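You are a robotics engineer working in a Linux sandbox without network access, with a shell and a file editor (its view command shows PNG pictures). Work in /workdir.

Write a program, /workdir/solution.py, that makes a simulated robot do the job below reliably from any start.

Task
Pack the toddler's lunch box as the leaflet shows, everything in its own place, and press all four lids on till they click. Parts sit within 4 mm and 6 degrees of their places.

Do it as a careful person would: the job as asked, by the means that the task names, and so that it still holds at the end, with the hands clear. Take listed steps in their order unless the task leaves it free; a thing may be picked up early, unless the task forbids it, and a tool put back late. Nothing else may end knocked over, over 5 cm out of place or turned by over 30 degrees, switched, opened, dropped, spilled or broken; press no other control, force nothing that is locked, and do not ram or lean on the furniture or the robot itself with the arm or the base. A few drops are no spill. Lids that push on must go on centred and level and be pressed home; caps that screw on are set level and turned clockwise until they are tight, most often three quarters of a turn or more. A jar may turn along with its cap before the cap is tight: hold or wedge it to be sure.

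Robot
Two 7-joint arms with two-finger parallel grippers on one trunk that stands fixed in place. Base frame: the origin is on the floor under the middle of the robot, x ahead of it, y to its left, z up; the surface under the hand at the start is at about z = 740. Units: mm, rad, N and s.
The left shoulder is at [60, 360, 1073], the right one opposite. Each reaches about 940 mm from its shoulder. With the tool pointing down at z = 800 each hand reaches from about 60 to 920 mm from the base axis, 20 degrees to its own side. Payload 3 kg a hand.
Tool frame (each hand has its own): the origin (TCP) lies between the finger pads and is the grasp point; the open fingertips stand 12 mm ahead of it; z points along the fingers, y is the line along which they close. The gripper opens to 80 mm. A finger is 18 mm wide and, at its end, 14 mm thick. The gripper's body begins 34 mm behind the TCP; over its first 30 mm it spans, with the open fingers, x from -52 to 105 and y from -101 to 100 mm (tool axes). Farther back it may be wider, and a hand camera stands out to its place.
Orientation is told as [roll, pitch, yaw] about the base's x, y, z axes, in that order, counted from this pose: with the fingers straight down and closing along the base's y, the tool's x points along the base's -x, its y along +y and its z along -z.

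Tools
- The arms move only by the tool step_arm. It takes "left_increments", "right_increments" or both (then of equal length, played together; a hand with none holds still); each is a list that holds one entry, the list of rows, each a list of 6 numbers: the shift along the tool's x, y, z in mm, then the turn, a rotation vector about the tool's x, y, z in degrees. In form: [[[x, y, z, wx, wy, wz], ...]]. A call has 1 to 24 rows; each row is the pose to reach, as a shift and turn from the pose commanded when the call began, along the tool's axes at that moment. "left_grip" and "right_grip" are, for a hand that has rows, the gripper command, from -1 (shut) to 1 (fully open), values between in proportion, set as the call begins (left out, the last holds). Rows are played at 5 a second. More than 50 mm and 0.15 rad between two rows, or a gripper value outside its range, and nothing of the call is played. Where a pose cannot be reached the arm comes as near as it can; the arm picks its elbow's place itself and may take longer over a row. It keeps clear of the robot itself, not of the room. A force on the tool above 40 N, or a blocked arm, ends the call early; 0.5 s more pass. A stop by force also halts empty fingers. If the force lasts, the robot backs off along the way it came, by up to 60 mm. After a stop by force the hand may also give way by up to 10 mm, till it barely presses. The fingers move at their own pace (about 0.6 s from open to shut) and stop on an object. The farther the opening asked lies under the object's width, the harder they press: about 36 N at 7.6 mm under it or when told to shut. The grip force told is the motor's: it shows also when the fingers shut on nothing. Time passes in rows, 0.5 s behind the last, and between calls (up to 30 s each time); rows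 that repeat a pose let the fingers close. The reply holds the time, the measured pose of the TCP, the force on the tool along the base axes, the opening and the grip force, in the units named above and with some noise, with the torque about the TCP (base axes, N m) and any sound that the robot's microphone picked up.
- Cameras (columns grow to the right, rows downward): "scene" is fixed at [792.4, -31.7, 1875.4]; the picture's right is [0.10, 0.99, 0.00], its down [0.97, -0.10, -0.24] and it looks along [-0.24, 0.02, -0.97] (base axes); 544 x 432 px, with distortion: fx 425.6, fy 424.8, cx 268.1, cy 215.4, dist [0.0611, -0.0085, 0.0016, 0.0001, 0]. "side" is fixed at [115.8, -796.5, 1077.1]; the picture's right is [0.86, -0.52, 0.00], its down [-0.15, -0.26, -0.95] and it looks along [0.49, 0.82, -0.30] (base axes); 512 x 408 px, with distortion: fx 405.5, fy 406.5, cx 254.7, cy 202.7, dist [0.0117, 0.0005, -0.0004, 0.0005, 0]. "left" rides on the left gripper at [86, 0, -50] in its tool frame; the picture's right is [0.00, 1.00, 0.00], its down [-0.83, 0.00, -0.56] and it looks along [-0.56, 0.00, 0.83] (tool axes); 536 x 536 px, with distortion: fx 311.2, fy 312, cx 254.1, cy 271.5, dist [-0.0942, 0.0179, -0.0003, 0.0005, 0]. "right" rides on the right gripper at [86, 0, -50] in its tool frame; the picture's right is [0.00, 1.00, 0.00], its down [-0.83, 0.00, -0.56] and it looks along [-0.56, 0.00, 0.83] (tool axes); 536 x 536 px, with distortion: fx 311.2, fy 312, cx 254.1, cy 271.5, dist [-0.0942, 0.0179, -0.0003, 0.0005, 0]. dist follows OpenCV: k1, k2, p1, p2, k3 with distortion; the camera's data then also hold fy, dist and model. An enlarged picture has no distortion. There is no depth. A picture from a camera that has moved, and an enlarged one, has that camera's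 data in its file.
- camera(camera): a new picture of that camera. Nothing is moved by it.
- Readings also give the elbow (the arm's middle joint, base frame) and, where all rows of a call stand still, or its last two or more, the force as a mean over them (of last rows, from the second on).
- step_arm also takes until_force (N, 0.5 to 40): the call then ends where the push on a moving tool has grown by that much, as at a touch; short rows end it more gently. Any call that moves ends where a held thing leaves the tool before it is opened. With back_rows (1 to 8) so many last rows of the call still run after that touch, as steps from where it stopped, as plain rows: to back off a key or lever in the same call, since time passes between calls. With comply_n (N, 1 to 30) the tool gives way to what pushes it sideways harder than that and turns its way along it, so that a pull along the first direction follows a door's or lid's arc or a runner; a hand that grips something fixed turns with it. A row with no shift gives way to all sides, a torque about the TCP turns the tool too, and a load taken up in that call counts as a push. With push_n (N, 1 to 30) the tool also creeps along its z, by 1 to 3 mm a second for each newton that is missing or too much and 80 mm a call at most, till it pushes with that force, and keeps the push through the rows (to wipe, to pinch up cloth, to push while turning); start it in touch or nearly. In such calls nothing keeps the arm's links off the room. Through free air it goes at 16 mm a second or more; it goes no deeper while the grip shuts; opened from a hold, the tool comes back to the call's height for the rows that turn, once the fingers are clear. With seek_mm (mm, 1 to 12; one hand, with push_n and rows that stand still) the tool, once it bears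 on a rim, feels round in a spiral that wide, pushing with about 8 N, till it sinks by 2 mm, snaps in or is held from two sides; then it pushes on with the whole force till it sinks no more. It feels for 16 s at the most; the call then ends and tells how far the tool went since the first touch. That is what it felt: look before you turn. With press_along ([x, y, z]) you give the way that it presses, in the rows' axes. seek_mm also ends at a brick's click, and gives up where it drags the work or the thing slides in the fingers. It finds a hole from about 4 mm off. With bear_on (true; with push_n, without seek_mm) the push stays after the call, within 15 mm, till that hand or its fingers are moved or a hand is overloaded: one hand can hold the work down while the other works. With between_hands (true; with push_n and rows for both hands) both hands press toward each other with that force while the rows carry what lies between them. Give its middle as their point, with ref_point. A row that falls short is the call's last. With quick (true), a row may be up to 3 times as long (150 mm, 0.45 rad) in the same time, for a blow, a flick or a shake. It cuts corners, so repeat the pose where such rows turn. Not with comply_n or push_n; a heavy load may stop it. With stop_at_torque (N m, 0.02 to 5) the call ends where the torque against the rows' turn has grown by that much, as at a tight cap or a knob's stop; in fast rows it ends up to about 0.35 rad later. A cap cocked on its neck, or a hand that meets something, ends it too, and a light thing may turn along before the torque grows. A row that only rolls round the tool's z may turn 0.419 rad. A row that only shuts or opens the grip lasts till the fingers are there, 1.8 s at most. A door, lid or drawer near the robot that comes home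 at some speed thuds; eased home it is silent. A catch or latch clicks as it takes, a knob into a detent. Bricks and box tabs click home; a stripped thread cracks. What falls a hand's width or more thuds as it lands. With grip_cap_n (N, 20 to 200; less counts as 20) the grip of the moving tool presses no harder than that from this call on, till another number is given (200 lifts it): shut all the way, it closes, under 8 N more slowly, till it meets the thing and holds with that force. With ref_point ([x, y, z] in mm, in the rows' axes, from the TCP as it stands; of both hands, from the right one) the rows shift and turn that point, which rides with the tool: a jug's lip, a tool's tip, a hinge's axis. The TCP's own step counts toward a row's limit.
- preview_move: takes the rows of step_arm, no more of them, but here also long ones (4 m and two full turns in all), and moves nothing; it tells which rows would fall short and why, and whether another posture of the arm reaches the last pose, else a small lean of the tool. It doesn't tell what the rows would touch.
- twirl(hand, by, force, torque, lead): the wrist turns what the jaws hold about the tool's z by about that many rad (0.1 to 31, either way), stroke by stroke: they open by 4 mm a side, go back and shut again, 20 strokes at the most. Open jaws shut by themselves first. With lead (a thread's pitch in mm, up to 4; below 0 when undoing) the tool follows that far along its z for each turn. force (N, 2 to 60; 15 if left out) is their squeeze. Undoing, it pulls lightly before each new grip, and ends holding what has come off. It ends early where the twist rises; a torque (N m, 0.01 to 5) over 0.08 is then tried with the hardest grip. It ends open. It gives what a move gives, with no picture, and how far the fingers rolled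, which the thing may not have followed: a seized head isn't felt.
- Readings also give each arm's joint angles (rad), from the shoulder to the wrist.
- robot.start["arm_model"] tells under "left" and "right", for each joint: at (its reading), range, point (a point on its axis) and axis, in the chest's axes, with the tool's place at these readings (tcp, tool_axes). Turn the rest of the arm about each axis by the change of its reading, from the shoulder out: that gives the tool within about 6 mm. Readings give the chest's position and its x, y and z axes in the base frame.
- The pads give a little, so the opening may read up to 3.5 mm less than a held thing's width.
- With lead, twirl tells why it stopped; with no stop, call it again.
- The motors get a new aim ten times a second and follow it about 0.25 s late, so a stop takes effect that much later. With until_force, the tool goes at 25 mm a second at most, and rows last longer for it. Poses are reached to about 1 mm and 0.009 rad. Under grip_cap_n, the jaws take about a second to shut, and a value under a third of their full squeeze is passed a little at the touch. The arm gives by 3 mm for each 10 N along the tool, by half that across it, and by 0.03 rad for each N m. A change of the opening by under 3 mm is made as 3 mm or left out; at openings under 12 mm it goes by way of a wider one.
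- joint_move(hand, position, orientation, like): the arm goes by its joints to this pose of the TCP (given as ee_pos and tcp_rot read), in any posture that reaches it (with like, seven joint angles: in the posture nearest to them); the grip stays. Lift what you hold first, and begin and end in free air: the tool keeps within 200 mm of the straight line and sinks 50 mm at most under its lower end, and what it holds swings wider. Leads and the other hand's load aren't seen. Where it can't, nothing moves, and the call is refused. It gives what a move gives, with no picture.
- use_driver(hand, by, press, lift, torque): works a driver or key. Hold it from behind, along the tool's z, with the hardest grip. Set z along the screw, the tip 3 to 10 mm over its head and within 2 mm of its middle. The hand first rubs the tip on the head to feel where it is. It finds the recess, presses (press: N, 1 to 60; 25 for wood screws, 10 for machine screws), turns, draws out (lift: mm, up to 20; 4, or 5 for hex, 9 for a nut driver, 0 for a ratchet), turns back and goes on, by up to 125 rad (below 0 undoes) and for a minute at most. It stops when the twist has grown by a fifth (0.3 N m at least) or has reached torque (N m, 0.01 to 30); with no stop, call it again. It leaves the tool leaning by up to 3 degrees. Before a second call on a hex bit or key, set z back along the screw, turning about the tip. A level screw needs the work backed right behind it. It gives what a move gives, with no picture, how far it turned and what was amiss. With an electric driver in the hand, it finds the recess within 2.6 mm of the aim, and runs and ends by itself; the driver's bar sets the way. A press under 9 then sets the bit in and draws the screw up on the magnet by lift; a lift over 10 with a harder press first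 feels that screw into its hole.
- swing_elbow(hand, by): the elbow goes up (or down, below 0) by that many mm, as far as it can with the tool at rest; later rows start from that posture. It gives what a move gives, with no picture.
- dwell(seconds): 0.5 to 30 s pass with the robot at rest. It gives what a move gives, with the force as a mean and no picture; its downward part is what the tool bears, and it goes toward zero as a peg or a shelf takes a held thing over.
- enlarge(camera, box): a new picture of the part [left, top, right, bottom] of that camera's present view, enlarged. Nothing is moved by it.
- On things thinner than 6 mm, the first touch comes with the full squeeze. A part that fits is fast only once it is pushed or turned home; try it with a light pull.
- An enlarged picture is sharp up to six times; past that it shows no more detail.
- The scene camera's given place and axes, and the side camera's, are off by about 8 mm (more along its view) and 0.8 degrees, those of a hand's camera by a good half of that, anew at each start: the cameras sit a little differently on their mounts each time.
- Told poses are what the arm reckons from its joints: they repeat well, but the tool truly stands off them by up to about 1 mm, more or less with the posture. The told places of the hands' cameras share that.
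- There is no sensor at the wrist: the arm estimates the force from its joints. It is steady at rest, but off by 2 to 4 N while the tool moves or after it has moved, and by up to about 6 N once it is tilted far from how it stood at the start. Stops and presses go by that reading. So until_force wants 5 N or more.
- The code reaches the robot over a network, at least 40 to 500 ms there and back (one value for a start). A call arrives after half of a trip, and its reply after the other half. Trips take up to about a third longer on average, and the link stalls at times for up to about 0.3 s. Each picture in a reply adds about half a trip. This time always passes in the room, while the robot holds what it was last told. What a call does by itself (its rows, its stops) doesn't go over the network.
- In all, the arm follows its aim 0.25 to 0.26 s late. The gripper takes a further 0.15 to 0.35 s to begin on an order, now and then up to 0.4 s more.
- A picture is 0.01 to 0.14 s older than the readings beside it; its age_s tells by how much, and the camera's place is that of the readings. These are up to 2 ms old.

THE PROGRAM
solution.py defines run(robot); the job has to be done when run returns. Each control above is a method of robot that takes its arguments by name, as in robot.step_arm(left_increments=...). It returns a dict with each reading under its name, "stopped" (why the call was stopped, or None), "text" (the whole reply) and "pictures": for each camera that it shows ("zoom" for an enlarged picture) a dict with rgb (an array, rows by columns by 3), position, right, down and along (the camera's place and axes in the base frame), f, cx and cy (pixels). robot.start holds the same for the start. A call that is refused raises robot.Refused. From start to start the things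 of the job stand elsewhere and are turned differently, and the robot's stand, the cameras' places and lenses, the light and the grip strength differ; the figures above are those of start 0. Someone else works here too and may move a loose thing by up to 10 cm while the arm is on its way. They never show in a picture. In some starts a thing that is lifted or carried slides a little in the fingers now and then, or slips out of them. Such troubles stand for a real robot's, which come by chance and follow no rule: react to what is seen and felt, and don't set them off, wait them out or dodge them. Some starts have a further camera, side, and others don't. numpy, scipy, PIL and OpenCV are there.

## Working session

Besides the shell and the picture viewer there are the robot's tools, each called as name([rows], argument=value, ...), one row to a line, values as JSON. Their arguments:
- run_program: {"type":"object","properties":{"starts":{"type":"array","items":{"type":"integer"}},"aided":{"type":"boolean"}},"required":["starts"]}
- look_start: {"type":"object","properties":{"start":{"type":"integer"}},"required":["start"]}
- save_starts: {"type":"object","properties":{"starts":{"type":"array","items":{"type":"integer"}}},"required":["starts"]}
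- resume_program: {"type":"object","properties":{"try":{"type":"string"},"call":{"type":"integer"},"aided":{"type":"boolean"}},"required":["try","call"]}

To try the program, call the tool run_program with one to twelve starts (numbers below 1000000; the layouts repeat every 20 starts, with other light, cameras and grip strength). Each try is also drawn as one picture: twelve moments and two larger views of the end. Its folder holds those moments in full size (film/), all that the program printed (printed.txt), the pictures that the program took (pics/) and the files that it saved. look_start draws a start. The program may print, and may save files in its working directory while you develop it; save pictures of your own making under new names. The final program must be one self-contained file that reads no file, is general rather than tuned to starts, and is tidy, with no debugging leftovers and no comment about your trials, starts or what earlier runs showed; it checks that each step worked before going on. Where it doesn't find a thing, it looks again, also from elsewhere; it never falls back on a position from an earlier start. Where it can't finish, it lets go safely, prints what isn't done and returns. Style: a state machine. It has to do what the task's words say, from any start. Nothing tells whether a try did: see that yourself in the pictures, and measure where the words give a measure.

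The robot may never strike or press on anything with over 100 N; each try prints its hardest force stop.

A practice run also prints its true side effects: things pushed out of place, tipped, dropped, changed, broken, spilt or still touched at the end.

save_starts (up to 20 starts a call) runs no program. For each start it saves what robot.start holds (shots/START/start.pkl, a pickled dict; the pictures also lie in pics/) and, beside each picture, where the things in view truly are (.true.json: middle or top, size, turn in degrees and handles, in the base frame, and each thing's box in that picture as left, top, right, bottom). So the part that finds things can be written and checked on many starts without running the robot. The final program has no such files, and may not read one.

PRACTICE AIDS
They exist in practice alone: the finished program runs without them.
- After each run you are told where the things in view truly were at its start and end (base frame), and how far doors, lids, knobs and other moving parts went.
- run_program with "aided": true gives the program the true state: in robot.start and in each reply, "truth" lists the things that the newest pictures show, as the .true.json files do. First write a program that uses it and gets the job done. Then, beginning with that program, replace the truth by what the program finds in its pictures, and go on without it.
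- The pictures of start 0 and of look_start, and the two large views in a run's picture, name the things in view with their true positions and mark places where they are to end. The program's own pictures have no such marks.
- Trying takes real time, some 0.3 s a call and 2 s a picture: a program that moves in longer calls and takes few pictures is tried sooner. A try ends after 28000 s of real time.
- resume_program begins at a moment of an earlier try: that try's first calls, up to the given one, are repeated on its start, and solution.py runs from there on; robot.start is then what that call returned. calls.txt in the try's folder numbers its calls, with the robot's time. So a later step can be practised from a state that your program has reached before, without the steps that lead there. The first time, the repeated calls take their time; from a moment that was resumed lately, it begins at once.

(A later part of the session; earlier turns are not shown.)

```bash
cd /workdir; cat src/d_search.py src/f_bench.py
```

```text
# ----------------------------------------------------------------------------- finding

GRID = 3.0
CREDIBLE = 0.38
WORK_AREA = np.array([[240.0, -720.0], [1060.0, 720.0]])


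def covers(footprint, point, margin=0.0):
    return cv2.pointPolygonTest(footprint, tuple(map(float, point[:2])), True) > -margin


def plan_view(colour, height, views, area):
    """How strongly the views show a colour at each place of a level plane."""
    x, y = np.mgrid[area[0, 0]:area[1, 0]:GRID, area[0, 1]:area[1, 1]:GRID]
    points = np.c_[x.ravel(), y.ravel(), np.full(x.size, height)]
    total, weights = np.zeros(x.shape), np.full(x.shape, 0.03)
    for view in views:
        pixels = view.project(points)[0].reshape(*x.shape, 2)
        steepness = ((view.eye[2] - height) / np.linalg.norm(points - view.eye, axis=1)).reshape(x.shape)
        weight = view.sample(view.field, pixels) * steepness ** 4
        table = np.median(view.contrast(colour)[view.field > 0][::16])
        total += weight * np.maximum(view.sample(view.contrast(colour), pixels) - table, -0.1)
        weights += weight
    return (total / weights).astype(np.float32)


def stencil(kind, frame):
    """A filter that answers to a thing's footprint standing out from its surround."""
    half = int(np.linalg.norm(kind.size[:2]) / 2 / GRID) + 9
    inside = np.zeros((2 * half + 1,) * 2, np.uint8)
    for points, colour in kind.hulls:
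        if colour == kind.colour:
            corners = (apply(frame, points)[:, 1::-1] / GRID + half) * 16
            cv2.fillConvexPoly(inside, cv2.convexHull(corners.astype(np.int32)), 1, shift=4)
    smear = int((0.55 * kind.size[2] - kind.size[1]) / 2 / GRID)
    if smear > 0:
        inside = cv2.dilate(inside, disc(smear))
    away = cv2.distanceTransform(1 - inside, cv2.DIST_L2, 3)
    core = (inside > 0) & (cv2.distanceTransform(inside, cv2.DIST_L2, 3) < 7)
    surround = (away > 1) & (away < 6)
    return (core / core.sum() - surround / surround.sum()).astype(np.float32)


def guesses(kind, rest, views, area, number, taken, floor=TABLE):
    """The likeliest frames on a floor, away from the taken footprints, for a thing that lies in this way."""
    coloured = apply(rest, np.vstack([points for points, colour in kind.hulls if colour == kind.colour]))
    rest = shifted(rest, (coloured.min(0) + coloured.max(0)) * (-0.5, -0.5, 0))
    image = plan_view(kind.colour, floor + (RIM if kind is BOX else min(coloured[:, 2].max(), 22) + 2), views, area)
    order = kind.symmetry if tilt_of(rest) < 0.1 else 1
    step = np.clip(14 / max(kind.size[:2]), 4 * DEG, 30 * DEG)
    yaws = np.arange(0, 2 * np.pi / order, step) if order else [0.0]
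    answers = np.array([cv2.filter2D(image, -1, stencil(kind, level(0, 0, 0, yaw) @ rest)) for yaw in yaws])
    best = answers.max(0)
    peaks = np.argwhere((best == cv2.dilate(best, np.ones((9, 9)))) & (best > 0.1))
    peaks = [peak for peak in peaks if not any(covers(footprint, area[0] + GRID * peak) for footprint in taken)]
    frames = []
    for i, j in sorted(peaks, key=lambda peak: -best[tuple(peak)])[:number]:
        yaw = yaws[answers[:, i, j].argmax()]
        turns = [0] if order != 1 else [0, np.pi] if kind.symmetry else np.arange(8) * np.pi / 4
        frames += [level(*(area[0] + GRID * np.array([i, j])), floor, yaw + extra) @ rest for extra in turns]
    return frames


def best_views(kind, frame, views, number=4):
    """The views that show most of a thing, and from nearest."""
    points = apply(frame, kind.points[::max(len(kind.points) // 24, 1)])
    merits = [view.sees(points).mean() ** 2 / np.linalg.norm(view.eye - frame[:3, 3]) for view in views]
    return [views[k] for k in np.argsort(merits)[::-1][:number] if merits[k] > 0.1 * max(merits)]


def footings(kind, frame, supports):
    """The ways in which a thing at this place may rest: on the table, on a support, or against its edge.

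    Yields each as a starting frame, its prior and the handicap of its score.
    """
    middle = apply(frame, kind.middle)
    base = shifted(frame, UP * (TABLE - apply(frame, kind.points)[:, 2].min()))
    on_table = True
    for support in supports:
        local, half = apply(inverse(support.frame), middle)[:2], support.kind.size[:2] / 2
        outward = local - np.clip(local, -half + 6, half - 6)
        beyond, height = (abs(local) - half).max(), support.kind.size[2]
        on_table &= beyond > -6
        if beyond < 6:
            start = shifted(base, UP * height)
            yield start, resting(kind, start), 0.0
        nearest = (abs(apply(inverse(support.frame) @ frame, kind.points)[:, :2]) - half).max(1).min()
        if beyond > -6 and nearest < 8 and kind.size[0] < 150:
            down = unit(support.frame[:3, :2] @ outward)
            slope = np.arctan2(height, max(kind.size[:2]) * 0.75)
            start = moved(base, np.r_[0, 0, height * 0.7, slope * np.cross(UP, down)], kind.middle)
            yield start, resting(kind, start, 2.0, 0.1), 0.03
    if on_table:
        yield base, resting(kind, base), 0.0


def settle(kind, frame, views, supports, screens=(), reaches=(10, 6, 4, 2.5, 1.5)):
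    """The best fit of a thing near this frame."""
    views = best_views(kind, frame, views)
    fits = [Thing(kind, frame)]
    for way_round in (frame, frame @ END_FOR_END)[:1 + (kind in CUTLERY)] if views else ():
        for start, prior, handicap in footings(kind, way_round, supports):
            fits.append(fit(kind, start, views, prior, reaches, screens))
            fits[-1].score -= handicap
    return max(fits, key=lambda thing: thing.score)


def search(kind, views, known=(), area=WORK_AREA):
    """All that looks like this kind of thing in the views, apart from the known things; the best first."""
    supports = [thing for thing in known if thing.kind in SUPPORTS]
    screens = [thing for thing in known if thing.kind in (BOX, RACK)]
    taken = [thing.footprint for thing in known if thing.kind not in SUPPORTS]
    number = kind.count + (9 if kind.colour in PALE else 3)
    reaches = (25, 15, 10, 6, 4, 2.5, 1.5) if kind.size[0] > 150 else (10, 6, 4, 2.5, 1.5)
    frames = [frame for rest in kind.rests for frame in guesses(kind, rest, views, area, number, taken)]
    if kind in DIVIDERS:
        frames += [rack.frame @ level(0, y, 0) for rack in supports if rack.kind is RACK for y in SLOTS]
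    found = [settle(kind, frame, views, supports, screens, reaches) for frame in frames]
    if kind is BOX:     # its narrow compartments are so dark that a fit may leave them out
        found += [settle(kind, thing.frame @ level(x, y, 0), views, supports, screens, reaches)
                  for thing in sorted(found, key=lambda thing: -thing.trust)[:3:2] if thing.score < 0.85
                  for x, y in ((35, 0), (-35, 0), (0, 35), (0, -35))]
    return sorted(found, key=lambda thing: -thing.trust)


def tumbled(kind, views, known, area):
    """The best fit of a dropped thing that may have landed at any height and lean, in views from several sides."""
    alike = [thing for thing in known if thing.kind.colour == kind.colour or {thing.kind.colour, kind.colour} <= set(PALE)]
    screens = [thing for thing in known if thing.kind in (BOX, RACK, *DIVIDERS)]
    fits = [Thing(kind, np.eye(4))]
    for floor, rest in product(TABLE + np.array([4, 24, 44]), kind.landings):
        taken = [thing.footprint for thing in alike if thing.middle[2] > floor - 10]
        for frame in guesses(kind, rest, views, area, 3, taken, floor):
            found = fit(kind, frame, views, resting(kind, frame, 15, 0.4), (14, 10, 7, 5, 3, 2, 1.5), screens)
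            if (apply(found.frame, kind.points)[:, 2].min() > TABLE - 3
                    and all(np.linalg.norm(found.middle - thing.middle) > 10 for thing in alike)):
                if kind is ICE_PACK and found.frame[2, 2] < 0:      # its outline is the same upside down
                    found.frame = rolled(found.frame, kind, np.pi)
                found.perched = True
                fits.append(found)
    return max(fits, key=lambda thing: thing.trust)


def overlap(first, second):
    """Whether two fitted things claim the same room."""
    return (first.kind in SUPPORTS) == (second.kind in SUPPORTS) and (
        covers(first.footprint, second.middle, 6) or covers(second.footprint, first.middle, 6))


def discover(wanted, views, known, area=WORK_AREA):
    """Looks for as many things of each kind as wanted says, apart from the known ones."""
    found = []
    for group in ((BOX, LEAFLET, COVER, BOARD, RACK), PARTS):
        fits = [thing for kind in group if wanted.get(kind) for thing in search(kind, views, known + found, area)]
        for thing in sorted(fits, key=lambda thing: -thing.trust):
            if (thing.trust > CREDIBLE and sum(other.kind is thing.kind for other in found) < wanted[thing.kind]
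                    and not any(overlap(thing, other) for other in known + found)):
                found.append(thing)
    return found


# ----------------------------------------------------------------------------- the bench

def around(point, radius):
    return np.clip(point[:2] + np.array([[-radius], [radius]]), *WORK_AREA)


def on_table(frame):
    return level(*frame[:2, 3], TABLE, yaw_of(frame))


class Bench:
    """What is known of the things on the table, and the means to look at them and to move over them."""

    def __init__(self, robot):
        self.robot, self.readings = robot, dict(robot.start)
        self.arms = [Arm(robot, name, self.readings) for name in ("left", "right")]
        self.box, self.loose, self.packed = None, [], []
        self.ground = None      # the outline round where the things stood at first: that much is surely table

    @property
    def things(self):
        return ([self.box] if self.box else []) + self.loose + self.packed

    def missing(self):
        """How many things of each kind are not accounted for."""
        return {kind: kind.count - sum(thing.kind is kind for thing in self.things) for kind in KINDS}

    def screens(self, thing):
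        return [other for other in self.things if other is not thing and other.kind not in (BOARD, LEAFLET)
                and gap(other.frame, thing.frame) < 150 + other.kind.size[0] / 2]

    def go(self, arm, goal, opening=None, load=None):
        """Takes a hand and the points of its load to the goal, or above it, well over all that may stand about."""
        widest = max(arm.opening, opening or 0)
        stop = arm.move(*route(arm, goal, widest, load, Terrain(self.things, RIM)), opening=opening)
        if stop:
            raise Fault(f"the {arm.name} hand was stopped on its way: {stop}")

    def rise(self, arm, load=None):
        """Lifts a hand straight up till it and its load are over all that may stand about."""
        height = clear_height(arm.pose, arm.opening, load, Terrain(self.things, RIM))
        if height > arm.pose[2, 3]:
            arm.move(raised_to(arm.pose, height), step=12)

    def park(self, arm):
        """Takes a hand home; by its joints if the arm is wound too far for a straight way."""
        try:
            if np.linalg.norm(arm.pose[:3, 3] - arm.home[:3, 3]) > 20:
                self.go(arm, arm.home, 80)
        except Fault:
            if arm.wound < 0.9:
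                raise
        if arm.wound > 0.45:
            arm.unwind()

    def travel(self, arm, goal, opening):
        """As go for an empty hand, once the other arm is out of the way."""
        self.park(self.arms[arm is self.arms[0]])
        if arm.wound > 0.9:
            self.park(arm)
        self.go(arm, goal, opening)

    def look(self, arm):
        reply = self.robot.camera(camera=arm.name)
        self.readings.update(reply)
        return View(reply["pictures"][arm.name], arm.pose, arm.opening, arm.mount, arm.balance)

    def tour(self, arm, stations):
        """Views from each of these tool poses."""
        views = []
        for station in stations:
            self.travel(arm, arm.within_reach(station), 80)
            views.append(self.look(arm))
        return views

    def look_down(self, arm, thing, swivel=0.0):
        """A view of a thing from close above, with the hand swivelled by so much from how it stands."""
        yaw = yaw_of(arm.pose @ DOWN) - np.copysign(swivel, arm.twist(arm.pose))
        return self.tour(arm, [tool((*thing.middle[:2], 950), yaw) @ pose((-35, 0, 0))])[0]

    def drag(self, way, firmness):
        """Draws a thing along with the fingertips on its top; returns False if its top stands too high."""
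        arm, bite = way.arm, UP * (way.bite + 0.5 * min(firmness, 3))
        self.travel(arm, shifted(way.start, UP * 12), way.opening)
        too_high = (arm.move(shifted(way.start, UP * 12), step=8, until_force=8)
                    or arm.move(shifted(way.start, UP * 3), step=4, until_force=5))
        if not too_high:
            arm.move(shifted(way.start, -bite), shifted(way.end, -bite), step=way.pace)
        self.rise(arm)
        return not too_high

    def stations(self, arm, shift=0.0):
        """Tool poses from which an arm's camera covers its half of the table."""
        x = self.box.middle[0] + shift
        return [tool((max(x + dx, 310), y * arm.side, 1080), 0) for dx, y in ((-190, 420), (60, 420), (60, 140), (-190, 140))]

    def sweep(self, shift):
        """Looks over the whole table again for what is missing."""
        views = [view for arm in self.arms for view in self.tour(arm, self.stations(arm, shift))]
        self.loose += discover(self.missing(), views, self.things)

    def circle(self, arm, point):
        """Views of a point from three sides."""
        yaw = arm.bearing(point) - arm.side * 45 * DEG
        return self.tour(arm, [tool((*point[:2], 960), yaw + arm.side * extra * DEG) for extra in (80, 0, -80)])

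    def calibrate(self, arm, views, close_views):
        """Finds the colour cast and the true pose of an arm's camera, and with them the box."""
        arm.balance = table_colour(views)
        for view in views:
            view.rebalance(arm.balance)
        for start in [self.box] + search(BOX, close_views, area=around(self.box.middle, 280)):
            mount, found = calibrate(views, on_table(start.frame))
            if found.score > 0.75:
                arm.mount, self.box.frame = mount, facing(found.frame, close_views)
                return
        raise Fault("the box is not to be made out")

    def move_box(self, frame):
        change, self.box.frame = frame @ inverse(self.box.frame), frame
        for thing in self.packed:
            thing.frame = change @ thing.frame

    def follow_box(self, view, screens=()):
        """Fits the box near where it was; returns whether the view bears it out."""
        prior = close_to(self.box.frame, np.zeros(3), (1, 1, 0.3, 0.001, 0.001, 0.01))
        found = fit(BOX, self.box.frame, [view], prior, (3, 2, 1.5), screens)
        if found.score < 0.6:
            farther = fit(BOX, self.box.frame, [view], prior, (8, 6, 4, 2.5, 1.5), screens)
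            found = farther if farther.score > found.score + 0.08 else found
        if found.score > 0.4:
            self.move_box(on_table(found.frame))
        return found.score > 0.4

    def keep_track(self, view):
        if not self.follow_box(view):
            self.seek_box(view)

    def seek_box(self, view):
        """Finds the box after it has been moved."""
        found = search(BOX, [view], area=around(self.box.middle, 280))
        if not found or found[0].trust < CREDIBLE:
            raise Fault("the box is not to be seen")
        yaw = yaw_of(self.box.frame)
        self.move_box(level(*found[0].frame[:2, 3], TABLE, yaw + wrap(yaw_of(found[0].frame) - yaw, np.pi)))

    def measure(self, thing, views):
        """Fits a thing that sits level in the box; returns how well the views bear it out."""
        prior, screens = close_to(thing.frame, thing.kind.middle, (5, 5, 0.5, 0.005, 0.005, 0.1)), self.screens(thing)
        if thing.kind in (SANDWICH, RICE_CAKE, *CUTLERY):
            views = [view.brightened() for view in views]
            found = fit(crown(thing.kind), thing.frame, views, prior, (8, 5, 4, 3.5), screens)
        else:
            found = fit(thing.kind, thing.frame, views, prior, (8, 5, 3, 2, 1.5), screens)
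        if found.score > CREDIBLE:
            thing.frame = raised_to(found.frame, thing.frame[2, 3])
        return found.score

    def relocate(self, thing, views):
        """Finds a loose thing where it was or, failing that, nearby; returns whether it did."""
        others = [other for other in self.things if other is not thing]
        supports = [other for other in others if other.kind in SUPPORTS]
        reaches = (6, 4, 2.5, 1.5)
        if thing.perched or thing.overturned and not thing.roll:    # on its end, it shows little of its turn
            prior = close_to(thing.frame, thing.kind.middle, (1.5, 1.5, 0.3, 0.001, 0.001, 0.02))
            found = fit(thing.kind, thing.frame, views, prior, reaches, self.screens(thing))
        else:
            found = settle(thing.kind, thing.straightened, views, supports, self.screens(thing), reaches)
        if thing.leans:
            prior = resting(thing.kind, thing.frame, 2.0, 0.1)
            leaning = fit(thing.kind, thing.frame, views, prior, reaches, self.screens(thing))
            found = leaning if leaning.score > found.score + 0.03 else found
        if found.score < 0.55 and not thing.overturned:
            nearby = discover({thing.kind: 1}, views, others, around(thing.middle, 120 + thing.kind.size[0] / 2))
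            found = max([found] + nearby, key=lambda candidate: candidate.trust)
        if found.score > 0.4:
            thing.frame = found.frame
        return found.score > 0.4

    def seek_dropped(self, arm, kind, point, place):
        """The thing of this kind that has landed near a point on its way to a place, or None."""
        views, area = self.circle(arm, point), around(point, 110 + kind.size[0] / 2)
        if covers(self.box.footprint, point, 40):
            self.follow_box(views[1])
        found = tumbled(kind, views, self.things, area)
        plain = discover({kind: 1}, views, self.things, area)
        if kind in DIVIDERS and found.overturned:
            found.frame = notched(found, views)
            plain = [settle(kind, found.straightened, views, [thing for thing in self.loose if thing.kind in SUPPORTS])]
        if kind is ICE_PACK and found.overturned:
            found.frame = labelled(found, views)
        if plain and plain[0].score > found.score - 0.06:
            found = plain[0]
            found.perched = apply(found.frame, kind.points)[:, 2].min() > TABLE + BOARD.size[2] + 3
        if HOLDS[kind].soft and gap(pose(point), place) < 100:      # shaded there, food hardly stands out
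            shaded = Thing(kind, place, perched=True)
            if self.measure(shaded, views) > max(found.score, 0.5):
                return shaded
        return found if found.score > CREDIBLE else None

    def peer(self, arm, thing, heading):
        """An enlarged view of a thing, slanting down on it from the side that lies this way."""
        stations = [tool((*thing.middle[:2], 850), heading + np.pi + extra * DEG) @ pose((45, 0, 0)) for extra in (0, 25, -25)]
        self.travel(arm, arm.within_reach(next(filter(arm.reaches, stations), stations[0])), 80)
        view = self.look(arm)
        pixels = view.project(apply(thing.frame, thing.kind.points))[0]
        box = np.clip([pixels.min(0) - 20, pixels.max(0) + 20], 0, view.limit)
        reply = self.robot.enlarge(camera=arm.name, box=[int(edge) for edge in box.ravel()])
        return View(reply["pictures"]["zoom"], arm.pose, arm.opening, arm.mount, arm.balance)

    def side_up(self, arm, thing):
        """Finds which way up a piece of cutlery lies; from above, its back looks much like its face."""
        along, screens = np.arctan2(thing.frame[1, 0], thing.frame[0, 0]), self.screens(thing)
        views = [self.peer(arm, thing, along + side) for side in (QUARTER, -QUARTER)]
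        starts = [rolled(thing.frame, thing.kind, k * QUARTER) for k in range(4)]
        fits = [fit(thing.kind, start, views, resting(thing.kind, start, 3, 0.05), (6, 4, 2.5, 1.5, 1, 0.7), screens)
                for start in starts]
        best = max(fits, key=lambda found: found.score + snugness(found, views, screens) - 0.03 * found.overturned)
        if best.score > CREDIBLE:
            thing.frame = best.frame

    def review(self, thing, view):
        """Notices neighbours of a thing that are no longer where they were."""
        for other in self.screens(thing):
            if other in self.loose and other.kind not in SUPPORTS:
                found = fit(other.kind, other.frame, [view], resting(other.kind, other.frame), (4, 2), self.screens(other))
                if found.seen > 50 and found.score < 0.25:
                    self.relocate(other, [view])

    def load_in_hand(self, arm, kind, frame, view):
        """Fits a thing that was taken in this frame; it may since have slid down or swung between the pads."""
        shape = gripped(kind, arm.opening)
        pads, jaws = apply(inverse(frame), view.tool[:3, 3]), view.tool[:3, 1]
        ahead = unit(np.cross(jaws, UP))
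        axes = np.c_[ahead, jaws, np.cross(ahead, jaws)]
        roll = 0.03 if HOLDS[kind].soft or kind is ICE_PACK else 0.003
        across = 0.1 if kind is COVER else 1        # the jaws centre it better than its few edges in view can tell
        best = fit(shape, frame, [view], close_to(frame, pads, (1, across, 0.4, roll, 0.005, 0.003), axes), (4, 2.5, 1.5))
        to_beat = best.score + (0.2 if kind is RICE_CAKE else 0.12)
        for slide, swing in ((3, 0), (8, 0), (4, 14), (4, -14), (4, 30), (4, -30)):
            if to_beat < (1 if slide < 4 else 0.7):
                start = moved(frame, np.r_[-slide * axes[:, 2], swing * DEG * jaws], pads)
                prior = close_to(start, pads, (1, across, 3, max(roll, 0.01), 0.08, 0.01), axes)
                found = fit(shape, start, [view], prior, (10, 7, 4, 2.5, 1.5))
                if found.score > to_beat:
                    best, to_beat = found, found.score + 0.05
        return best
```

```bash
cd /workdir; head -c 29000 src/e_plan.py
```

```text
# ----------------------------------------------------------------------------- planning

def surface(solids, spacing):
    """Points spread over the faces of blocks."""
    points = []
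    for solid in solids:
        low, high = solid.min(0), solid.max(0)
        axes = [np.linspace(a, b, int(np.ceil((b - a) / spacing)) + 1) for a, b in zip(low, high)]
        grid = np.stack(np.meshgrid(*axes), -1).reshape(-1, 3)
        points.append(grid[np.any((grid == low) | (grid == high), axis=1)])
    return np.vstack(points)


CAMERA = pose((86, 0, -50), turn((0, -34 * DEG, 0)))
BODY = np.vstack([surface([block((-29, 29), (-100, 100), (-56, -35)), block((-51, -30), (-45, 45), (-80, -58))], 11.0),
                  apply(CAMERA, surface([block((-12, 12), (-12, 12), (-18, 0))], 9.0))])
WRIST = surface([block((-33, 33), (-100, 100), (-105, -60)), block((-60, 60), (-60, 60), (-260, -110))], 30.0)


@lru_cache
def finger_points(opening):
    return surface(hand_blocks(opening)[1:], 4.8)


class Terrain:
    """The height of all that stands on the table, widened by three margins."""

    TIGHT, EASY, WIDE = 2, 5, 8

    def __init__(self, things, least=0.0):
        self.origin = WORK_AREA[0]
        heights = np.zeros(np.diff(WORK_AREA, axis=0)[0].astype(int), np.float32)
        solids = [(thing.leans, apply(thing.frame, solid) - (*self.origin, TABLE))
                  for thing in things for solid in thing.kind.solids]
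        for leans, solid in sorted(solids, key=lambda entry: (entry[0], entry[1][:, 2].max())):
            canvas, corners = np.zeros_like(heights) if leans else heights, (solid[:, 1::-1] * 16).astype(np.int32)
            cv2.fillConvexPoly(canvas, cv2.convexHull(corners), float(solid[:, 2].max()), shift=4)
            if leans:
                cells, faces = np.nonzero(canvas), ConvexHull(solid).equations
                faces = faces[faces[:, 2] > 0.05]
                roof = ((np.transpose(cells) @ faces[:, :2].T + faces[:, 3]) / -faces[:, 2]).min(1)
                heights[cells] = np.maximum(heights[cells], roof)
        heights = np.maximum(heights, least)
        self.heights = {margin: cv2.dilate(heights, disc(margin)) for margin in (0, self.TIGHT, self.EASY, self.WIDE)}

    def under(self, points, margin):
        heights = self.heights[margin]
        cells = np.clip(np.rint(points[:, :2] - self.origin).astype(int), 0, np.array(heights.shape) - 1)
        return TABLE + heights[cells[:, 0], cells[:, 1]]

    def room(self, frame, points, margin):
        """How far points of a frame could sink before they touch."""
        placed = apply(frame, points)
        return (placed[:, 2] - self.under(placed, margin)).min()

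    def hand_room(self, frame, opening, margin=TIGHT):
        return min(self.room(frame, finger_points(round(opening)), margin), self.room(frame, BODY, self.WIDE) - 1.5,
                   self.room(frame, WRIST, self.WIDE) - 10)


@dataclass
class Hold:
    """How the jaws take a kind of thing: they close along its y."""
    height: float               # of the TCP over its foot
    width: float
    squeeze: float              # the opening asked
    offsets: tuple = (0,)       # along its length
    rolls: tuple = (0,)         # leans and
    skews: tuple = (0,)         # turns of the hand, in degrees, that it follows when the jaws shut
    spare: float = 5.0          # how much higher it may be taken for want of room
    soft: bool = False
    thin: bool = False          # whether the fingertips have to feel for what it lies on
    bite: float = 1.6           # how deep the fingertips are set on its top to drag it

    @property
    def release(self):
        return max(self.width + 6, 14)


ROLLS = (0, -3, 3, -6, 6, -9, 9, -12, 12, -16, 16, -20, 20)
HOLDS = {
    LONG_DIVIDER: Hold(30, 4, 0, (0, -15, 15, -55, 55, -80, 80), ROLLS, spare=7),
    SHORT_DIVIDER: Hold(30, 4, 0, (-19, 19, 0, -42, 42), ROLLS, spare=7),
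    ORANGE_POT: Hold(39, 50, 42), GREEN_POT: Hold(39, 50, 42), PURPLE_POT: Hold(39, 50, 42),
    POT_LID: Hold(16.5, 57, 49, spare=1.5),
    SANDWICH: Hold(24, 50, 47.4, (0, -8, 8), ROLLS[:5], spare=4, soft=True, bite=0.7),
    RICE_CAKE: Hold(17, 50, 45.3, soft=True, bite=2.0),
    MUFFIN: Hold(31, 50, 45, skews=(0, -8, 8, -16, 16), soft=True, bite=4.0),
    FORK: Hold(18, 16, 10, (-16, -2, -34), ROLLS, spare=3.5), SPOON: Hold(18, 16, 10, (-16, -2, -34), ROLLS, spare=3.5),
    ICE_PACK: Hold(46, 20, 13, (0, -18, 18, -34, 34, -47, 47), ROLLS),
    COVER: Hold(36, 14, 0, (0, -15, 15), ROLLS[:5], spare=1.5),
    BOX: Hold(RIM, 3, 0, bite=6.0),
}
FLAT_HOLDS = {
    ICE_PACK: Hold(33, 45.6, 38, (-44, 44, 0), ROLLS[:5]),
    LONG_DIVIDER: Hold(24, 36, 29, (-52, 52, -85, 85), ROLLS[:9], spare=8.5, thin=True),
    SHORT_DIVIDER: Hold(24, 36, 29, (-52, 52), ROLLS[:9], spare=8.5, thin=True),
}


def hold_of(kind, grasp):
    return FLAT_HOLDS[kind] if kind in FLAT_HOLDS and abs(grasp[2, 1]) > 0.7 else HOLDS[kind]


@dataclass
class Option:
    """One way to take a thing or to put it down."""
    cost: float
    tool: np.ndarray
    opening: float = 0.0        # of the jaws on their way down
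    fall: float = 0.0           # how far the tool stays above where it would be with more room


@dataclass
class Plan:
    cost: float
    arm: Arm
    thing: Thing
    grasp: np.ndarray           # the tool in the thing's frame
    pick: Option
    place: Option
    spot: np.ndarray = None     # where the thing is put down or handed over on its way, if it is
    onward: "Plan" = None       # of the hand that takes it over
    pinch: Hold = None          # the makeshift hold, if it is one

    @property
    def hold(self):
        return self.pinch or hold_of(self.thing.kind, self.grasp)

    def adapt_pick(self, terrain):
        """Brings the pick up to date; returns whether it is still much the same."""
        old, self.pick = self.pick, best_pick(self.arm, self.thing, self.grasp, terrain, self.pick.tool, self.pinch)
        return (self.pick.cost < old.cost + 20 and gap(self.pick.tool, old.tool) < 12
                and angle_between(self.pick.tool, old.tool) < 20 * DEG)

    def set_aside(self, grasp, things, arms):
        """Changes the plan to putting the held thing down, where it came from or at a free spot."""
        kind, terrain = self.thing.kind, Terrain(things)
        spots = free_spots(self.thing, things, terrain, arms)
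        if kind not in DIVIDERS and not self.thing.perched and tilt_of(self.thing.frame) < 3 * DEG:
            spots.insert(0, self.thing.frame)
        for spot in spots:
            place = best_place(self.arm, kind, equals(kind, spot), grasp, terrain, self.arm.pose)
            if place.cost < np.inf and place.fall < 4 and (self.spot is None or gap(spot, self.spot) > 50):
                self.grasp, self.place, self.spot = grasp, place, spot
                return


@dataclass
class Drag:
    """The fingertips on a thing's top take it to a goal, as the tool goes from start to end."""
    arm: Arm
    goal: np.ndarray
    start: np.ndarray
    end: np.ndarray
    opening: float
    bite: float
    pace: float                 # mm to a row


def spins(kind):
    count = kind.symmetry or 24
    return [level(0, 0, 0, 2 * np.pi * k / count) for k in range(count)]


def grasps(kind, roll=0.0):
    """The tool frames in which a thing that is rolled over by so much can be held, with what each costs."""
    side = rolled(np.eye(4), kind, -roll)
    hold = hold_of(kind, side)
    for offset, flip in product(hold.offsets, (0, np.pi) if kind.symmetry == 1 or roll else (0,)):
        for pitch in range(-88, 89, 8) if kind.symmetry == 0 and len(kind.landings) > 1 else range(-48, 49, 8):
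            pads = side @ level(offset, 0, hold.height - 6, flip) @ pose(rotation=turn((0, pitch * DEG, 0)))
            lift = 6 + min(abs(pitch), 40) / 25
            grasp = pads @ pose((0, 0, lift)) @ DOWN
            if not hold.thin or offset * grasp[0, 0] > 0 and offset * grasp[0, 2] < 1:      # with room for the other hand
                yield grasp, 0.1 * abs(offset - hold.offsets[0]) + 0.1 * abs(pitch)


def aligned(thing):
    """A thing's frame with its y level: a round one is turned, and a leaning divider stood up as the jaws will do."""
    if thing.kind in DIVIDERS and not thing.overturned:
        return rolled(thing.frame, thing.kind, -np.arctan2(*thing.frame[2, 1:3]))
    if thing.kind.symmetry:
        return thing.frame
    return thing.frame @ level(0, 0, 0, np.arctan2(thing.frame[2, 1], thing.frame[2, 0]) if tilt_of(thing.frame) > 0.03
                               else -yaw_of(thing.frame))


def strain(arm, frame, like=None):
    """What an arm's posture costs, more if it is unlike a given one; infinite where it does not reach."""
    outward = np.cos(np.arctan2(frame[1, 2], frame[0, 2]) - arm.bearing(frame[:3, 3]))
    if not arm.reaches(frame) or tilt_of(frame @ DOWN) > (70 if outward > 0.85 else 51) * DEG:
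        return np.inf
    if like is not None:
        return strain(arm, frame) + 0.4 * angle_between(frame, like) / DEG
    twist, reserve = abs(arm.twist(frame)) / DEG, arm.reserve(frame)
    return (0.3 * tilt_of(frame @ DOWN) / DEG + 0.02 * twist + 0.2 * max(twist - 125, 0) + 0.3 * max(12 - reserve, 0)
            + 0.6 * max(8 - arm.wrist_bend(frame) / DEG, 0) + 0.02 * max(-arm.side * frame[1, 3] - 100, 0))


def best_pick(arm, thing, grasp, terrain, like=None, pinch=None):
    """The best tool pose from which the shutting jaws bring a thing into this grasp."""
    hold, frame, options = pinch or hold_of(thing.kind, grasp), thing.frame if pinch else aligned(thing), []
    for spin in spins(thing.kind):
        exact = frame @ spin @ grasp
        if abs(exact[2, 1]) < (0.65 if pinch else 0.45) and exact[2, 2] < -0.3 and arm.reserve(exact) > -70:
            for roll, skew in product(hold.rolls, hold.skews):
                pads = exact @ pose(rotation=turn((roll * DEG, 0, skew * DEG)))
                cost = abs(roll) + 0.15 * roll ** 2 + 1.5 * abs(skew) + 30 * abs(exact[2, 1])
                options.append(Option(strain(arm, pads, like) + cost, pads))
    best, width = Option(np.inf, frame), hold.width + 2 * gap(frame, thing.frame)
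    for option in sorted(options, key=lambda option: option.cost):
        for extra, margin, penalty in ((19, Terrain.EASY, 0), (14, Terrain.TIGHT, 6), (9, Terrain.TIGHT, 16)):
            if option.cost + penalty < best.cost:
                opening = max(width + extra, 14)
                lift = max(1.5 - terrain.hand_room(option.tool, opening, margin), 0)
                higher_finger = lift + hold.thin * width / 2 * abs(option.tool[:3, 1] @ frame[:3, 1])
                cost = option.cost + penalty + min(3, 15 / hold.spare) * lift
                if higher_finger < hold.spare and cost < best.cost:
                    best = Option(cost, shifted(option.tool, UP * lift), opening, lift)
    return best


def set_down(arm, hold, pads, terrain, like):
    """The lowest that the tool can come towards this pose with room to let go."""
    if not arm.reaches(pads) and not arm.reaches(shifted(pads, UP * 30)):
        return Option(np.inf, pads)
    fall = max(1 - min(terrain.hand_room(pads, opening) for opening in (max(hold.width - 8 * hold.soft, 0), hold.release)), 0)
    pads = shifted(pads, UP * fall)
    return Option(strain(arm, pads, like) + fall, pads, hold.release, fall)


def best_place(arm, kind, goals, grasp, terrain, like=None):
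    """goals are the frames at which the thing may be put, each with its cost."""
    options = []
    for goal, cost in goals:
        options.append(set_down(arm, hold_of(kind, grasp), goal @ grasp, terrain, like))
        options[-1].cost += cost
    return min(options, key=lambda option: option.cost)


def equals(kind, goal):
    return [(goal @ spin, 0.0) for spin in spins(kind)]


def nearest_equal(kind, goal, frame):
    """Of the frames that put a thing at its goal, the one that is turned most like this frame."""
    if not kind.symmetry:
        return level(*goal[:3, 3], yaw_of(frame))
    return min((goal @ spin for spin in spins(kind)), key=lambda equal: angle_between(equal, frame))


def best_drag(arm, thing, goal, terrain):
    """The handiest Drag by this arm, or None. The box is drawn with the fingers astride its leading wall."""
    kind, long = thing.kind, thing.kind.size[0] > 100
    opening, along = 20 if long else 28 if kind in (MUFFIN, *POTS) else 0, -18 if kind in CUTLERY else 0
    if kind is BOX:
        opening, along = 14, np.copysign(84.5, (inverse(thing.frame) @ goal)[0, 3])
    start = raised_to(thing.straightened, goal[2, 3])
    top = level(*thing.middle[:2], apply(start, kind.hulls[0][0])[:, 2].max(), np.arctan2(start[1, 0], start[0, 0]))
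    heading, outward = unit(goal[:3, 3] - start[:3, 3]), np.cross(unit((start[:3, 3] - arm.shoulder) * (1, 1, 0)), UP)
    pace = 8 if kind is BOX else 1 + gap(start, goal) / 30      # drawn slowly, the box would let its contents creep
    axes, yaws, asides = [outward], range(0, 360, 15), (0,)
    if long and thing.roll:
        axes, yaws, asides = [outward, top[:3, 0], -top[:3, 0]], (90, 270, 82, 262, 98, 278), (0, -10, 10)
    elif long:
        yaws, asides = (90, 270), (0, -4, 4)
    for lean, axis in product(np.arange(0, 50, 8) * DEG, axes):
        options = []
        for yaw, aside in product(yaws, asides):
            hand = tool((0, 0, 0), yaw_of(top) + yaw * DEG, lean * axis)
            fingers = apply(hand, finger_points(opening))
            tips = fingers[fingers[:, 2] < fingers[:, 2].min() + 0.5].mean(0)
            hand = shifted(hand, apply(top, (along, aside, 0)) - tips)
            ends = hand, goal @ inverse(start) @ hand
            cost = strain(arm, ends[0], arm.pose) + strain(arm, ends[1]) + abs(aside)
            if cost < np.inf and min(terrain.hand_room(end, opening, 0) for end in ends) > 2:
                cramped = min(terrain.hand_room(end, opening) for end in ends) < 2
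                rocking = abs(hand[:3, 0] @ heading) * (kind is MUFFIN)     # unless a finger is ahead and one behind
                cost += 100 * cramped + 150 * rocking
                options.append((cost, Drag(arm, goal, *ends, opening, HOLDS[kind].bite, pace)))
        if options:
            return min(options, key=lambda option: option[0])[1]
    return None


def clearing(arms, things, thing, ground):
    """The shortest Drag that brings a thing to where a hand can take it without leaving the ground, or None."""
    def blocked(frame):
        placed = apply(frame, skin(kind))
        return np.sum(placed[:, 2] < terrain.under(placed, 0) - 1.5)

    kind, terrain = thing.kind, Terrain([other for other in things if other is not thing])
    foot, on_edge = rolled(thing.frame, kind, -thing.roll), kind is ICE_PACK and not thing.roll
    slides = thing.roll and tilt_of(foot) < 12 * DEG if kind in DIVIDERS else kind not in POTS and tilt_of(foot) < 5 * DEG
    plain = [grasp for grasp, _ in grasps(kind, thing.roll)
             if tilt_of(thing.straightened @ grasp @ DOWN) < (1 if on_edge else 25) * DEG]
    for distance, heading in product(range(20, 141, 20), range(0, 360, 180 if on_edge else 30) if slides else ()):
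        along = turn((0, 0, yaw_of(foot) + heading * DEG))[:, 0]
        way = [shifted(thing.frame, along * reach) for reach in range(10, distance + 1, 10)]
        if (covers(ground, apply(way[-1], kind.middle), -12)
                and max(map(blocked, way)) <= 2 * blocked(thing.frame)
                and any(best_pick(arm, Thing(kind, way[-2]), grasp, terrain).cost < 25 for arm, grasp in product(arms, plain))):
            for drag in filter(None, (best_drag(arm, thing, way[-1], terrain) for arm in arms)):
                return drag
    return None


def giving_way(arms, things, thing):
    """The Drag that takes the box a little away from a part that it hems in; None if that would not help."""
    def pick_cost(box_frame):
        terrain = Terrain(others + [Thing(BOX, box_frame)])
        return min(best_pick(arm, thing, grasp, terrain).cost for arm in arms for grasp, _ in grasps(thing.kind, thing.roll))

    box = next(other for other in things if other.kind is BOX)
    others = [other for other in things if not covers(box.footprint, other.middle)]
    goal = box.frame @ level(-np.copysign(45, apply(inverse(box.frame), thing.middle)[0]), 0, 0)
    terrain = Terrain(others)
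    if (thing in others and terrain.room(goal, skin(BOX), Terrain.TIGHT) > -1.5
            and pick_cost(goal) + 15 < pick_cost(box.frame)):
        return next(filter(None, (best_drag(arm, box, goal, terrain) for arm in arms)), None)
    return None


def free_spots(thing, others, terrain, arms):
    """Free, level places for a thing among the others, the handiest first."""
    heights = terrain.heights[0][::2, ::2]
    edges = cv2.morphologyEx(heights, cv2.MORPH_GRADIENT, np.ones((3, 3))) > 1
    room = 2 * cv2.distanceTransform(1 - edges.astype(np.uint8), cv2.DIST_L2, 5)
    among = cv2.convexHull(np.vstack([other.footprint for other in others + [thing] if other.kind is not LEAFLET]))
    box = next(other.footprint for other in others if other.kind is BOX)
    needed = 45 if thing.kind in DIVIDERS else np.linalg.norm(thing.kind.size[:2]) / 2 + 8
    rated = []
    for i, j in 10 * np.argwhere(((heights < BOARD.size[2] + 1) & (room > needed))[::10, ::10]):
        place = WORK_AREA[0] + 2 * np.array([i, j])
        if covers(among, place, -45) and not covers(box, place):
            far = max(np.linalg.norm(place - arm.shoulder[:2]) for arm in arms)
            cost = (max(needed + 45 - room[i, j], 0) + 0.25 * max(far - 760, 0)
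                    + 0.03 * np.linalg.norm(place - thing.middle[:2]))
            rated.append((cost, np.r_[place, TABLE + heights[i, j]]))
    chosen = []
    for _, place in sorted(rated, key=lambda entry: entry[0]):
        if len(chosen) < 5 and all(np.linalg.norm(place - other) > 70 for other in chosen):
            chosen.append(place)
    spots = [level(*place, yaw) for place in chosen for yaw in np.arange(8 if thing.kind.symmetry else 1) * np.pi / 4]
    return [spot for spot in spots if terrain.room(spot, skin(thing.kind), Terrain.TIGHT) > -1.5]


class Planner:
    """Finds the arm and the grasp with which a thing gets to its goal, if need be with a stop on the way."""

    DETOUR = 30.0   # the cost of a stop

    def __init__(self, arms, things, thing, goal):
        self.arms, self.thing, self.kind, self.goals = arms, thing, thing.kind, equals(thing.kind, goal)
        self.others = [other for other in things if other is not thing]
        self.without, terrain = Terrain(self.others), Terrain(things)
        holds = [(arm, grasp, cost + arm.handicap) for arm in arms for grasp, cost in grasps(self.kind)]
        picks = [(arm, grasp, cost, best_pick(arm, thing, grasp, terrain)) for arm, grasp, cost in holds]
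        self.picks = sorted((entry for entry in picks if entry[3].cost < np.inf), key=lambda e: e[2] + e[3].cost)[:24]
        straight = [(arm, grasp, cost + best_place(arm, self.kind, self.goals, grasp, self.without).cost)
                    for arm, grasp, cost in holds if tilt_of(grasp @ DOWN) < 10 * DEG]
        self.straight = sorted(straight, key=lambda entry: entry[2])[:8]

    def towards(self, goals, spot=None):
        places = [best_place(arm, self.kind, goals, grasp, self.without) for arm, grasp, _, _ in self.picks]
        return [Plan(cost + pick.cost + place.cost, arm, self.thing, grasp, pick, place, spot)
                for (arm, grasp, cost, pick), place in zip(self.picks, places) if place.cost < np.inf]

    def stops(self, spot):
        """The frames in which the thing may be put down at a spot, each with its cost."""
        leans = [(0, 0.0)]
        if not self.kind.symmetry and tilt_of(self.thing.frame) > 45 * DEG:
            leans += [(lean * DEG, 1.2 * abs(lean)) for lean in (-24, -12, 12, 24)]
            leans += [(side * tilt_of(self.thing.frame), 70.0) for side in (-1, 1)]
        turns = [np.eye(4)] if self.kind.symmetry else spins(self.kind)
        return [(spot @ spin @ (lying(self.kind.points, (0, lean, 0)) if lean else np.eye(4)), cost)
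                for lean, cost in leans for spin in turns]

    def onward(self, spot):
        """What it would cost to go on from a spot with a straight hand."""
        thing = Thing(self.kind, spot)
        return min([150] + [cost + best_pick(arm, thing, grasp, self.without).cost for arm, grasp, cost in self.straight])

    def best(self):
        plans = [plan for plan in self.towards(self.goals) if plan.place.fall < 62]
        for plan in plans:
            plan.cost += tilt_of(plan.grasp @ DOWN) / DEG
        if self.kind not in DIVIDERS and all(plan.cost > self.straight[0][2] + self.DETOUR for plan in plans):
            for spot in free_spots(self.thing, self.others, self.without, self.arms):
                ways = [plan for plan in self.towards(self.stops(spot), spot) if plan.place.fall < 4]
                if ways:
                    plans.append(min(ways, key=lambda plan: plan.cost))
                    plans[-1].cost += self.DETOUR + self.onward(spot)
        return min(plans, key=lambda plan: plan.cost, default=None)


def righting(arms, things, thing):
    """The Plan for the next move of a long thing that has tumbled, or None.

    It is brought to where there is room, stood on its end, and laid down upright; these moves are rated last to first.
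    """
    kind, others = thing.kind, [other for other in things if other is not thing]
    without = Terrain(others)
    spots = free_spots(thing, others, without, arms)
    holds = [(arm, grasp) for arm in arms for roll in {0, thing.roll} for grasp, _ in grasps(kind, roll)]

    def taking(stop, plans):
        terrain = Terrain(others + [stop])
        picks = [best_pick(plan.arm, stop, plan.grasp, terrain) for plan in plans]
        return min((replace(plan, cost=plan.cost + pick.cost + plan.arm.handicap, pick=pick)
                    for plan, pick in zip(plans, picks) if pick.cost < np.inf), key=lambda plan: plan.cost, default=None)

    plans, best = [], None
    for rotation in (0, 0, 0), (0, -QUARTER, 0), (thing.roll, 0, 0):
        stops = [spot @ lying(kind.points, rotation) for spot in spots]
        onward = [taking(Thing(kind, stop), plans) for stop in stops] if plans else None
        goals = [(stop, 0.0) for stop in stops] if not plans else [(stop, plan.cost) for stop, plan in zip(stops, onward) if plan]
        plans = []
        for arm, grasp in holds if goals else ():
            if tilt_of(stops[0] @ grasp @ DOWN) < 70 * DEG:
                place = best_place(arm, kind, goals, grasp, without)
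                if place.cost < np.inf and place.fall < 0.5:
                    plans.append(Plan(place.cost, arm, thing, grasp, None, place, place.tool @ inverse(grasp)))
        best = taking(thing, plans)
        if best or not plans:
            break
    return best


def pinches(kind):
    """All grasps in which the pads meet a long thing at opposite faces or edges, each with its Hold."""
    points = surface(kind.solids, 3.0)
    for offset, roll in product(np.arange(points[:, 0].min() + 7, points[:, 0].max() - 6, 9), range(0, 360, 6)):
        across = pose((offset, 0, 0), turn((roll * DEG, 0, 0)))
        cut = apply(inverse(across), points[abs(points[:, 0] - offset) < 2])
        if len(cut):
            sides = cut[cut[:, 1] < cut[:, 1].min() + 0.2], cut[cut[:, 1] > cut[:, 1].max() - 0.2]
            contacts = np.array([side[side[:, 2].argmax()] for side in sides]) * (0, 1, 1)
            _, width, stagger = np.ptp(contacts, axis=0)
            for pitch, flip in product(range(-75, 76, 15), (0, np.pi)) if stagger < min(10, 0.45 * width) else ():
                pads = across @ pose(contacts.mean(0), turn((0, pitch * DEG, 0))) @ level(0, 0, 0, flip) @ DOWN
                yield pads, Hold(0, width, 0, spare=11.5 - stagger / 4) if roll % 90 else Hold(0, width, 0, rolls=ROLLS, spare=7)


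def plucking(arms, things, thing):
    """The Plan for a long thing that lies too awry for its proper holds, or None.

    It is pinched where it sticks out, and put down at a free spot leaning as it does.
    """
    kind, others = thing.kind, [other for other in things if other is not thing]
    terrain, without = Terrain(things), Terrain(others)
    leaning = lying(kind.points, turn_vector(turn((0, 0, -np.arctan2(*thing.frame[1::-1, 0]))) @ thing.frame[:3, :3]))
    goals = [(spot @ leaning, 0.0) for spot in free_spots(thing, others, without, arms)]
    plans = []
    for arm, (grasp, pinch) in product(arms, pinches(kind)):
        pick = best_pick(arm, thing, grasp, terrain, pinch=pinch)
        plans.append(Plan(pick.cost + arm.handicap + 0.2 * abs(grasp[0, 3]), arm, thing, grasp, pick, None, pinch=pinch))
    for plan in sorted((plan for plan in plans if plan.cost < np.inf and goals), key=lambda plan: plan.cost):
        plan.place = best_place(plan.arm, kind, goals, plan.grasp, without)
        if plan.place.cost < np.inf:
            return replace(plan, spot=plan.place.tool @ inverse(plan.grasp))
    return None


BACK, ASIDE = pose((0, 0, -45)), pose((70, 0, -45))      # the way of a hand that leaves the other


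def passing(arms, things, thing, goal):
    """The Plan for a divider that lies flat, or None.

    One hand lifts it by its edges at one end and holds it aslant for the other, which takes it by its faces.
    The hands keep a hand's thickness apart, with their cameras facing away from each other.
    """
    kind, plans = thing.kind, []
    terrain, without = Terrain(things), Terrain([other for other in things if other is not thing])
    for (giver, taker), (edges, _) in product((arms, arms[::-1]), grasps(kind, thing.roll)):
        end = np.sign(edges[0, 3])
        faces = level(edges[0, 3] - 94 * end, 0, HOLDS[kind].height, np.pi * (end < 0)) @ DOWN
        pick, place = best_pick(giver, thing, edges, terrain), best_place(taker, kind, equals(kind, goal), faces, without)
        for x, z, lean in product((460, 500, 540, 580), (960, 1020), (-45, 45)) if place.fall < 1 else ():
            meeting = pose((x, 0, z), turn((0, lean * DEG, 0)) @ turn((0, 0, end * giver.side * QUARTER)))
            offer = Option(sum(max(strain(arm, meeting @ grasp @ step) for step in (np.eye(4), BACK, ASIDE))
                               for arm, grasp in ((giver, edges), (taker, faces))), meeting @ edges)
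            cost = giver.handicap + pick.cost + offer.cost + place.cost + 0.3 * abs(edges[0, 3])
            plans.append(Plan(cost, giver, thing, edges, pick, offer, meeting, Plan(cost, taker, thing, faces, pick, place)))
    return min((plan for plan in plans if plan.cost < np.inf), key=lambda plan: plan.cost, default=None)


@lru_cache
def skin(kind):
    return surface(kind.solids, 7.0) if kind.size[0] > 60 else kind.points


def clear_height(frame, opening, load, terrain):
    """The height of the tool at which it and the points of its load pass well over everything."""
    room = terrain.hand_room(frame, opening, Terrain.WIDE)
    if load is not None:
        sag = 5 + 0.2 * abs(load[:, 0]).max()       # should the load slide and swing in the jaws
        room = min(room, terrain.room(frame, load, Terrain.WIDE) - sag)
    return frame[2, 3] - room + 10


def route(arm, goal, opening, load, terrain):
    """The corners of a low, free way from the hand's pose to the goal, or to just above what is there."""
    def drawn_in(frame, distance):
        return shifted(frame, distance * unit((arm.shoulder - frame[:3, 3]) * (1, 1, 0)))

    def frames_along(corners):
        return [frame for start, end in zip(corners, corners[1:]) for frame in arm.line(start, end, 14.0)]

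    best_cost, best = np.inf, None
    for first, last in sorted(product((0, 70, 150), repeat=2), key=sum):
        if 0.3 * (first + last) + goal[2, 3] < best_cost:
            corners = [arm.pose, drawn_in(arm.pose, first), drawn_in(goal, last), goal]
            height = max(clear_height(frame, opening, load, terrain) for frame in frames_along(corners))
            corners = [raised_to(frame, max(frame[2, 3], height)) for frame in corners]
            cost = (max(height, goal[2, 3]) + 0.3 * (first + last)
                    + 100 * sum(not arm.reaches(frame) for frame in frames_along(corners)))
            if cost < best_cost:
                best_cost, best = cost, corners
    return best + [best[-1], raised_to(goal, max(goal[2, 3], clear_height(goal, opening, load, terrain)))]
```

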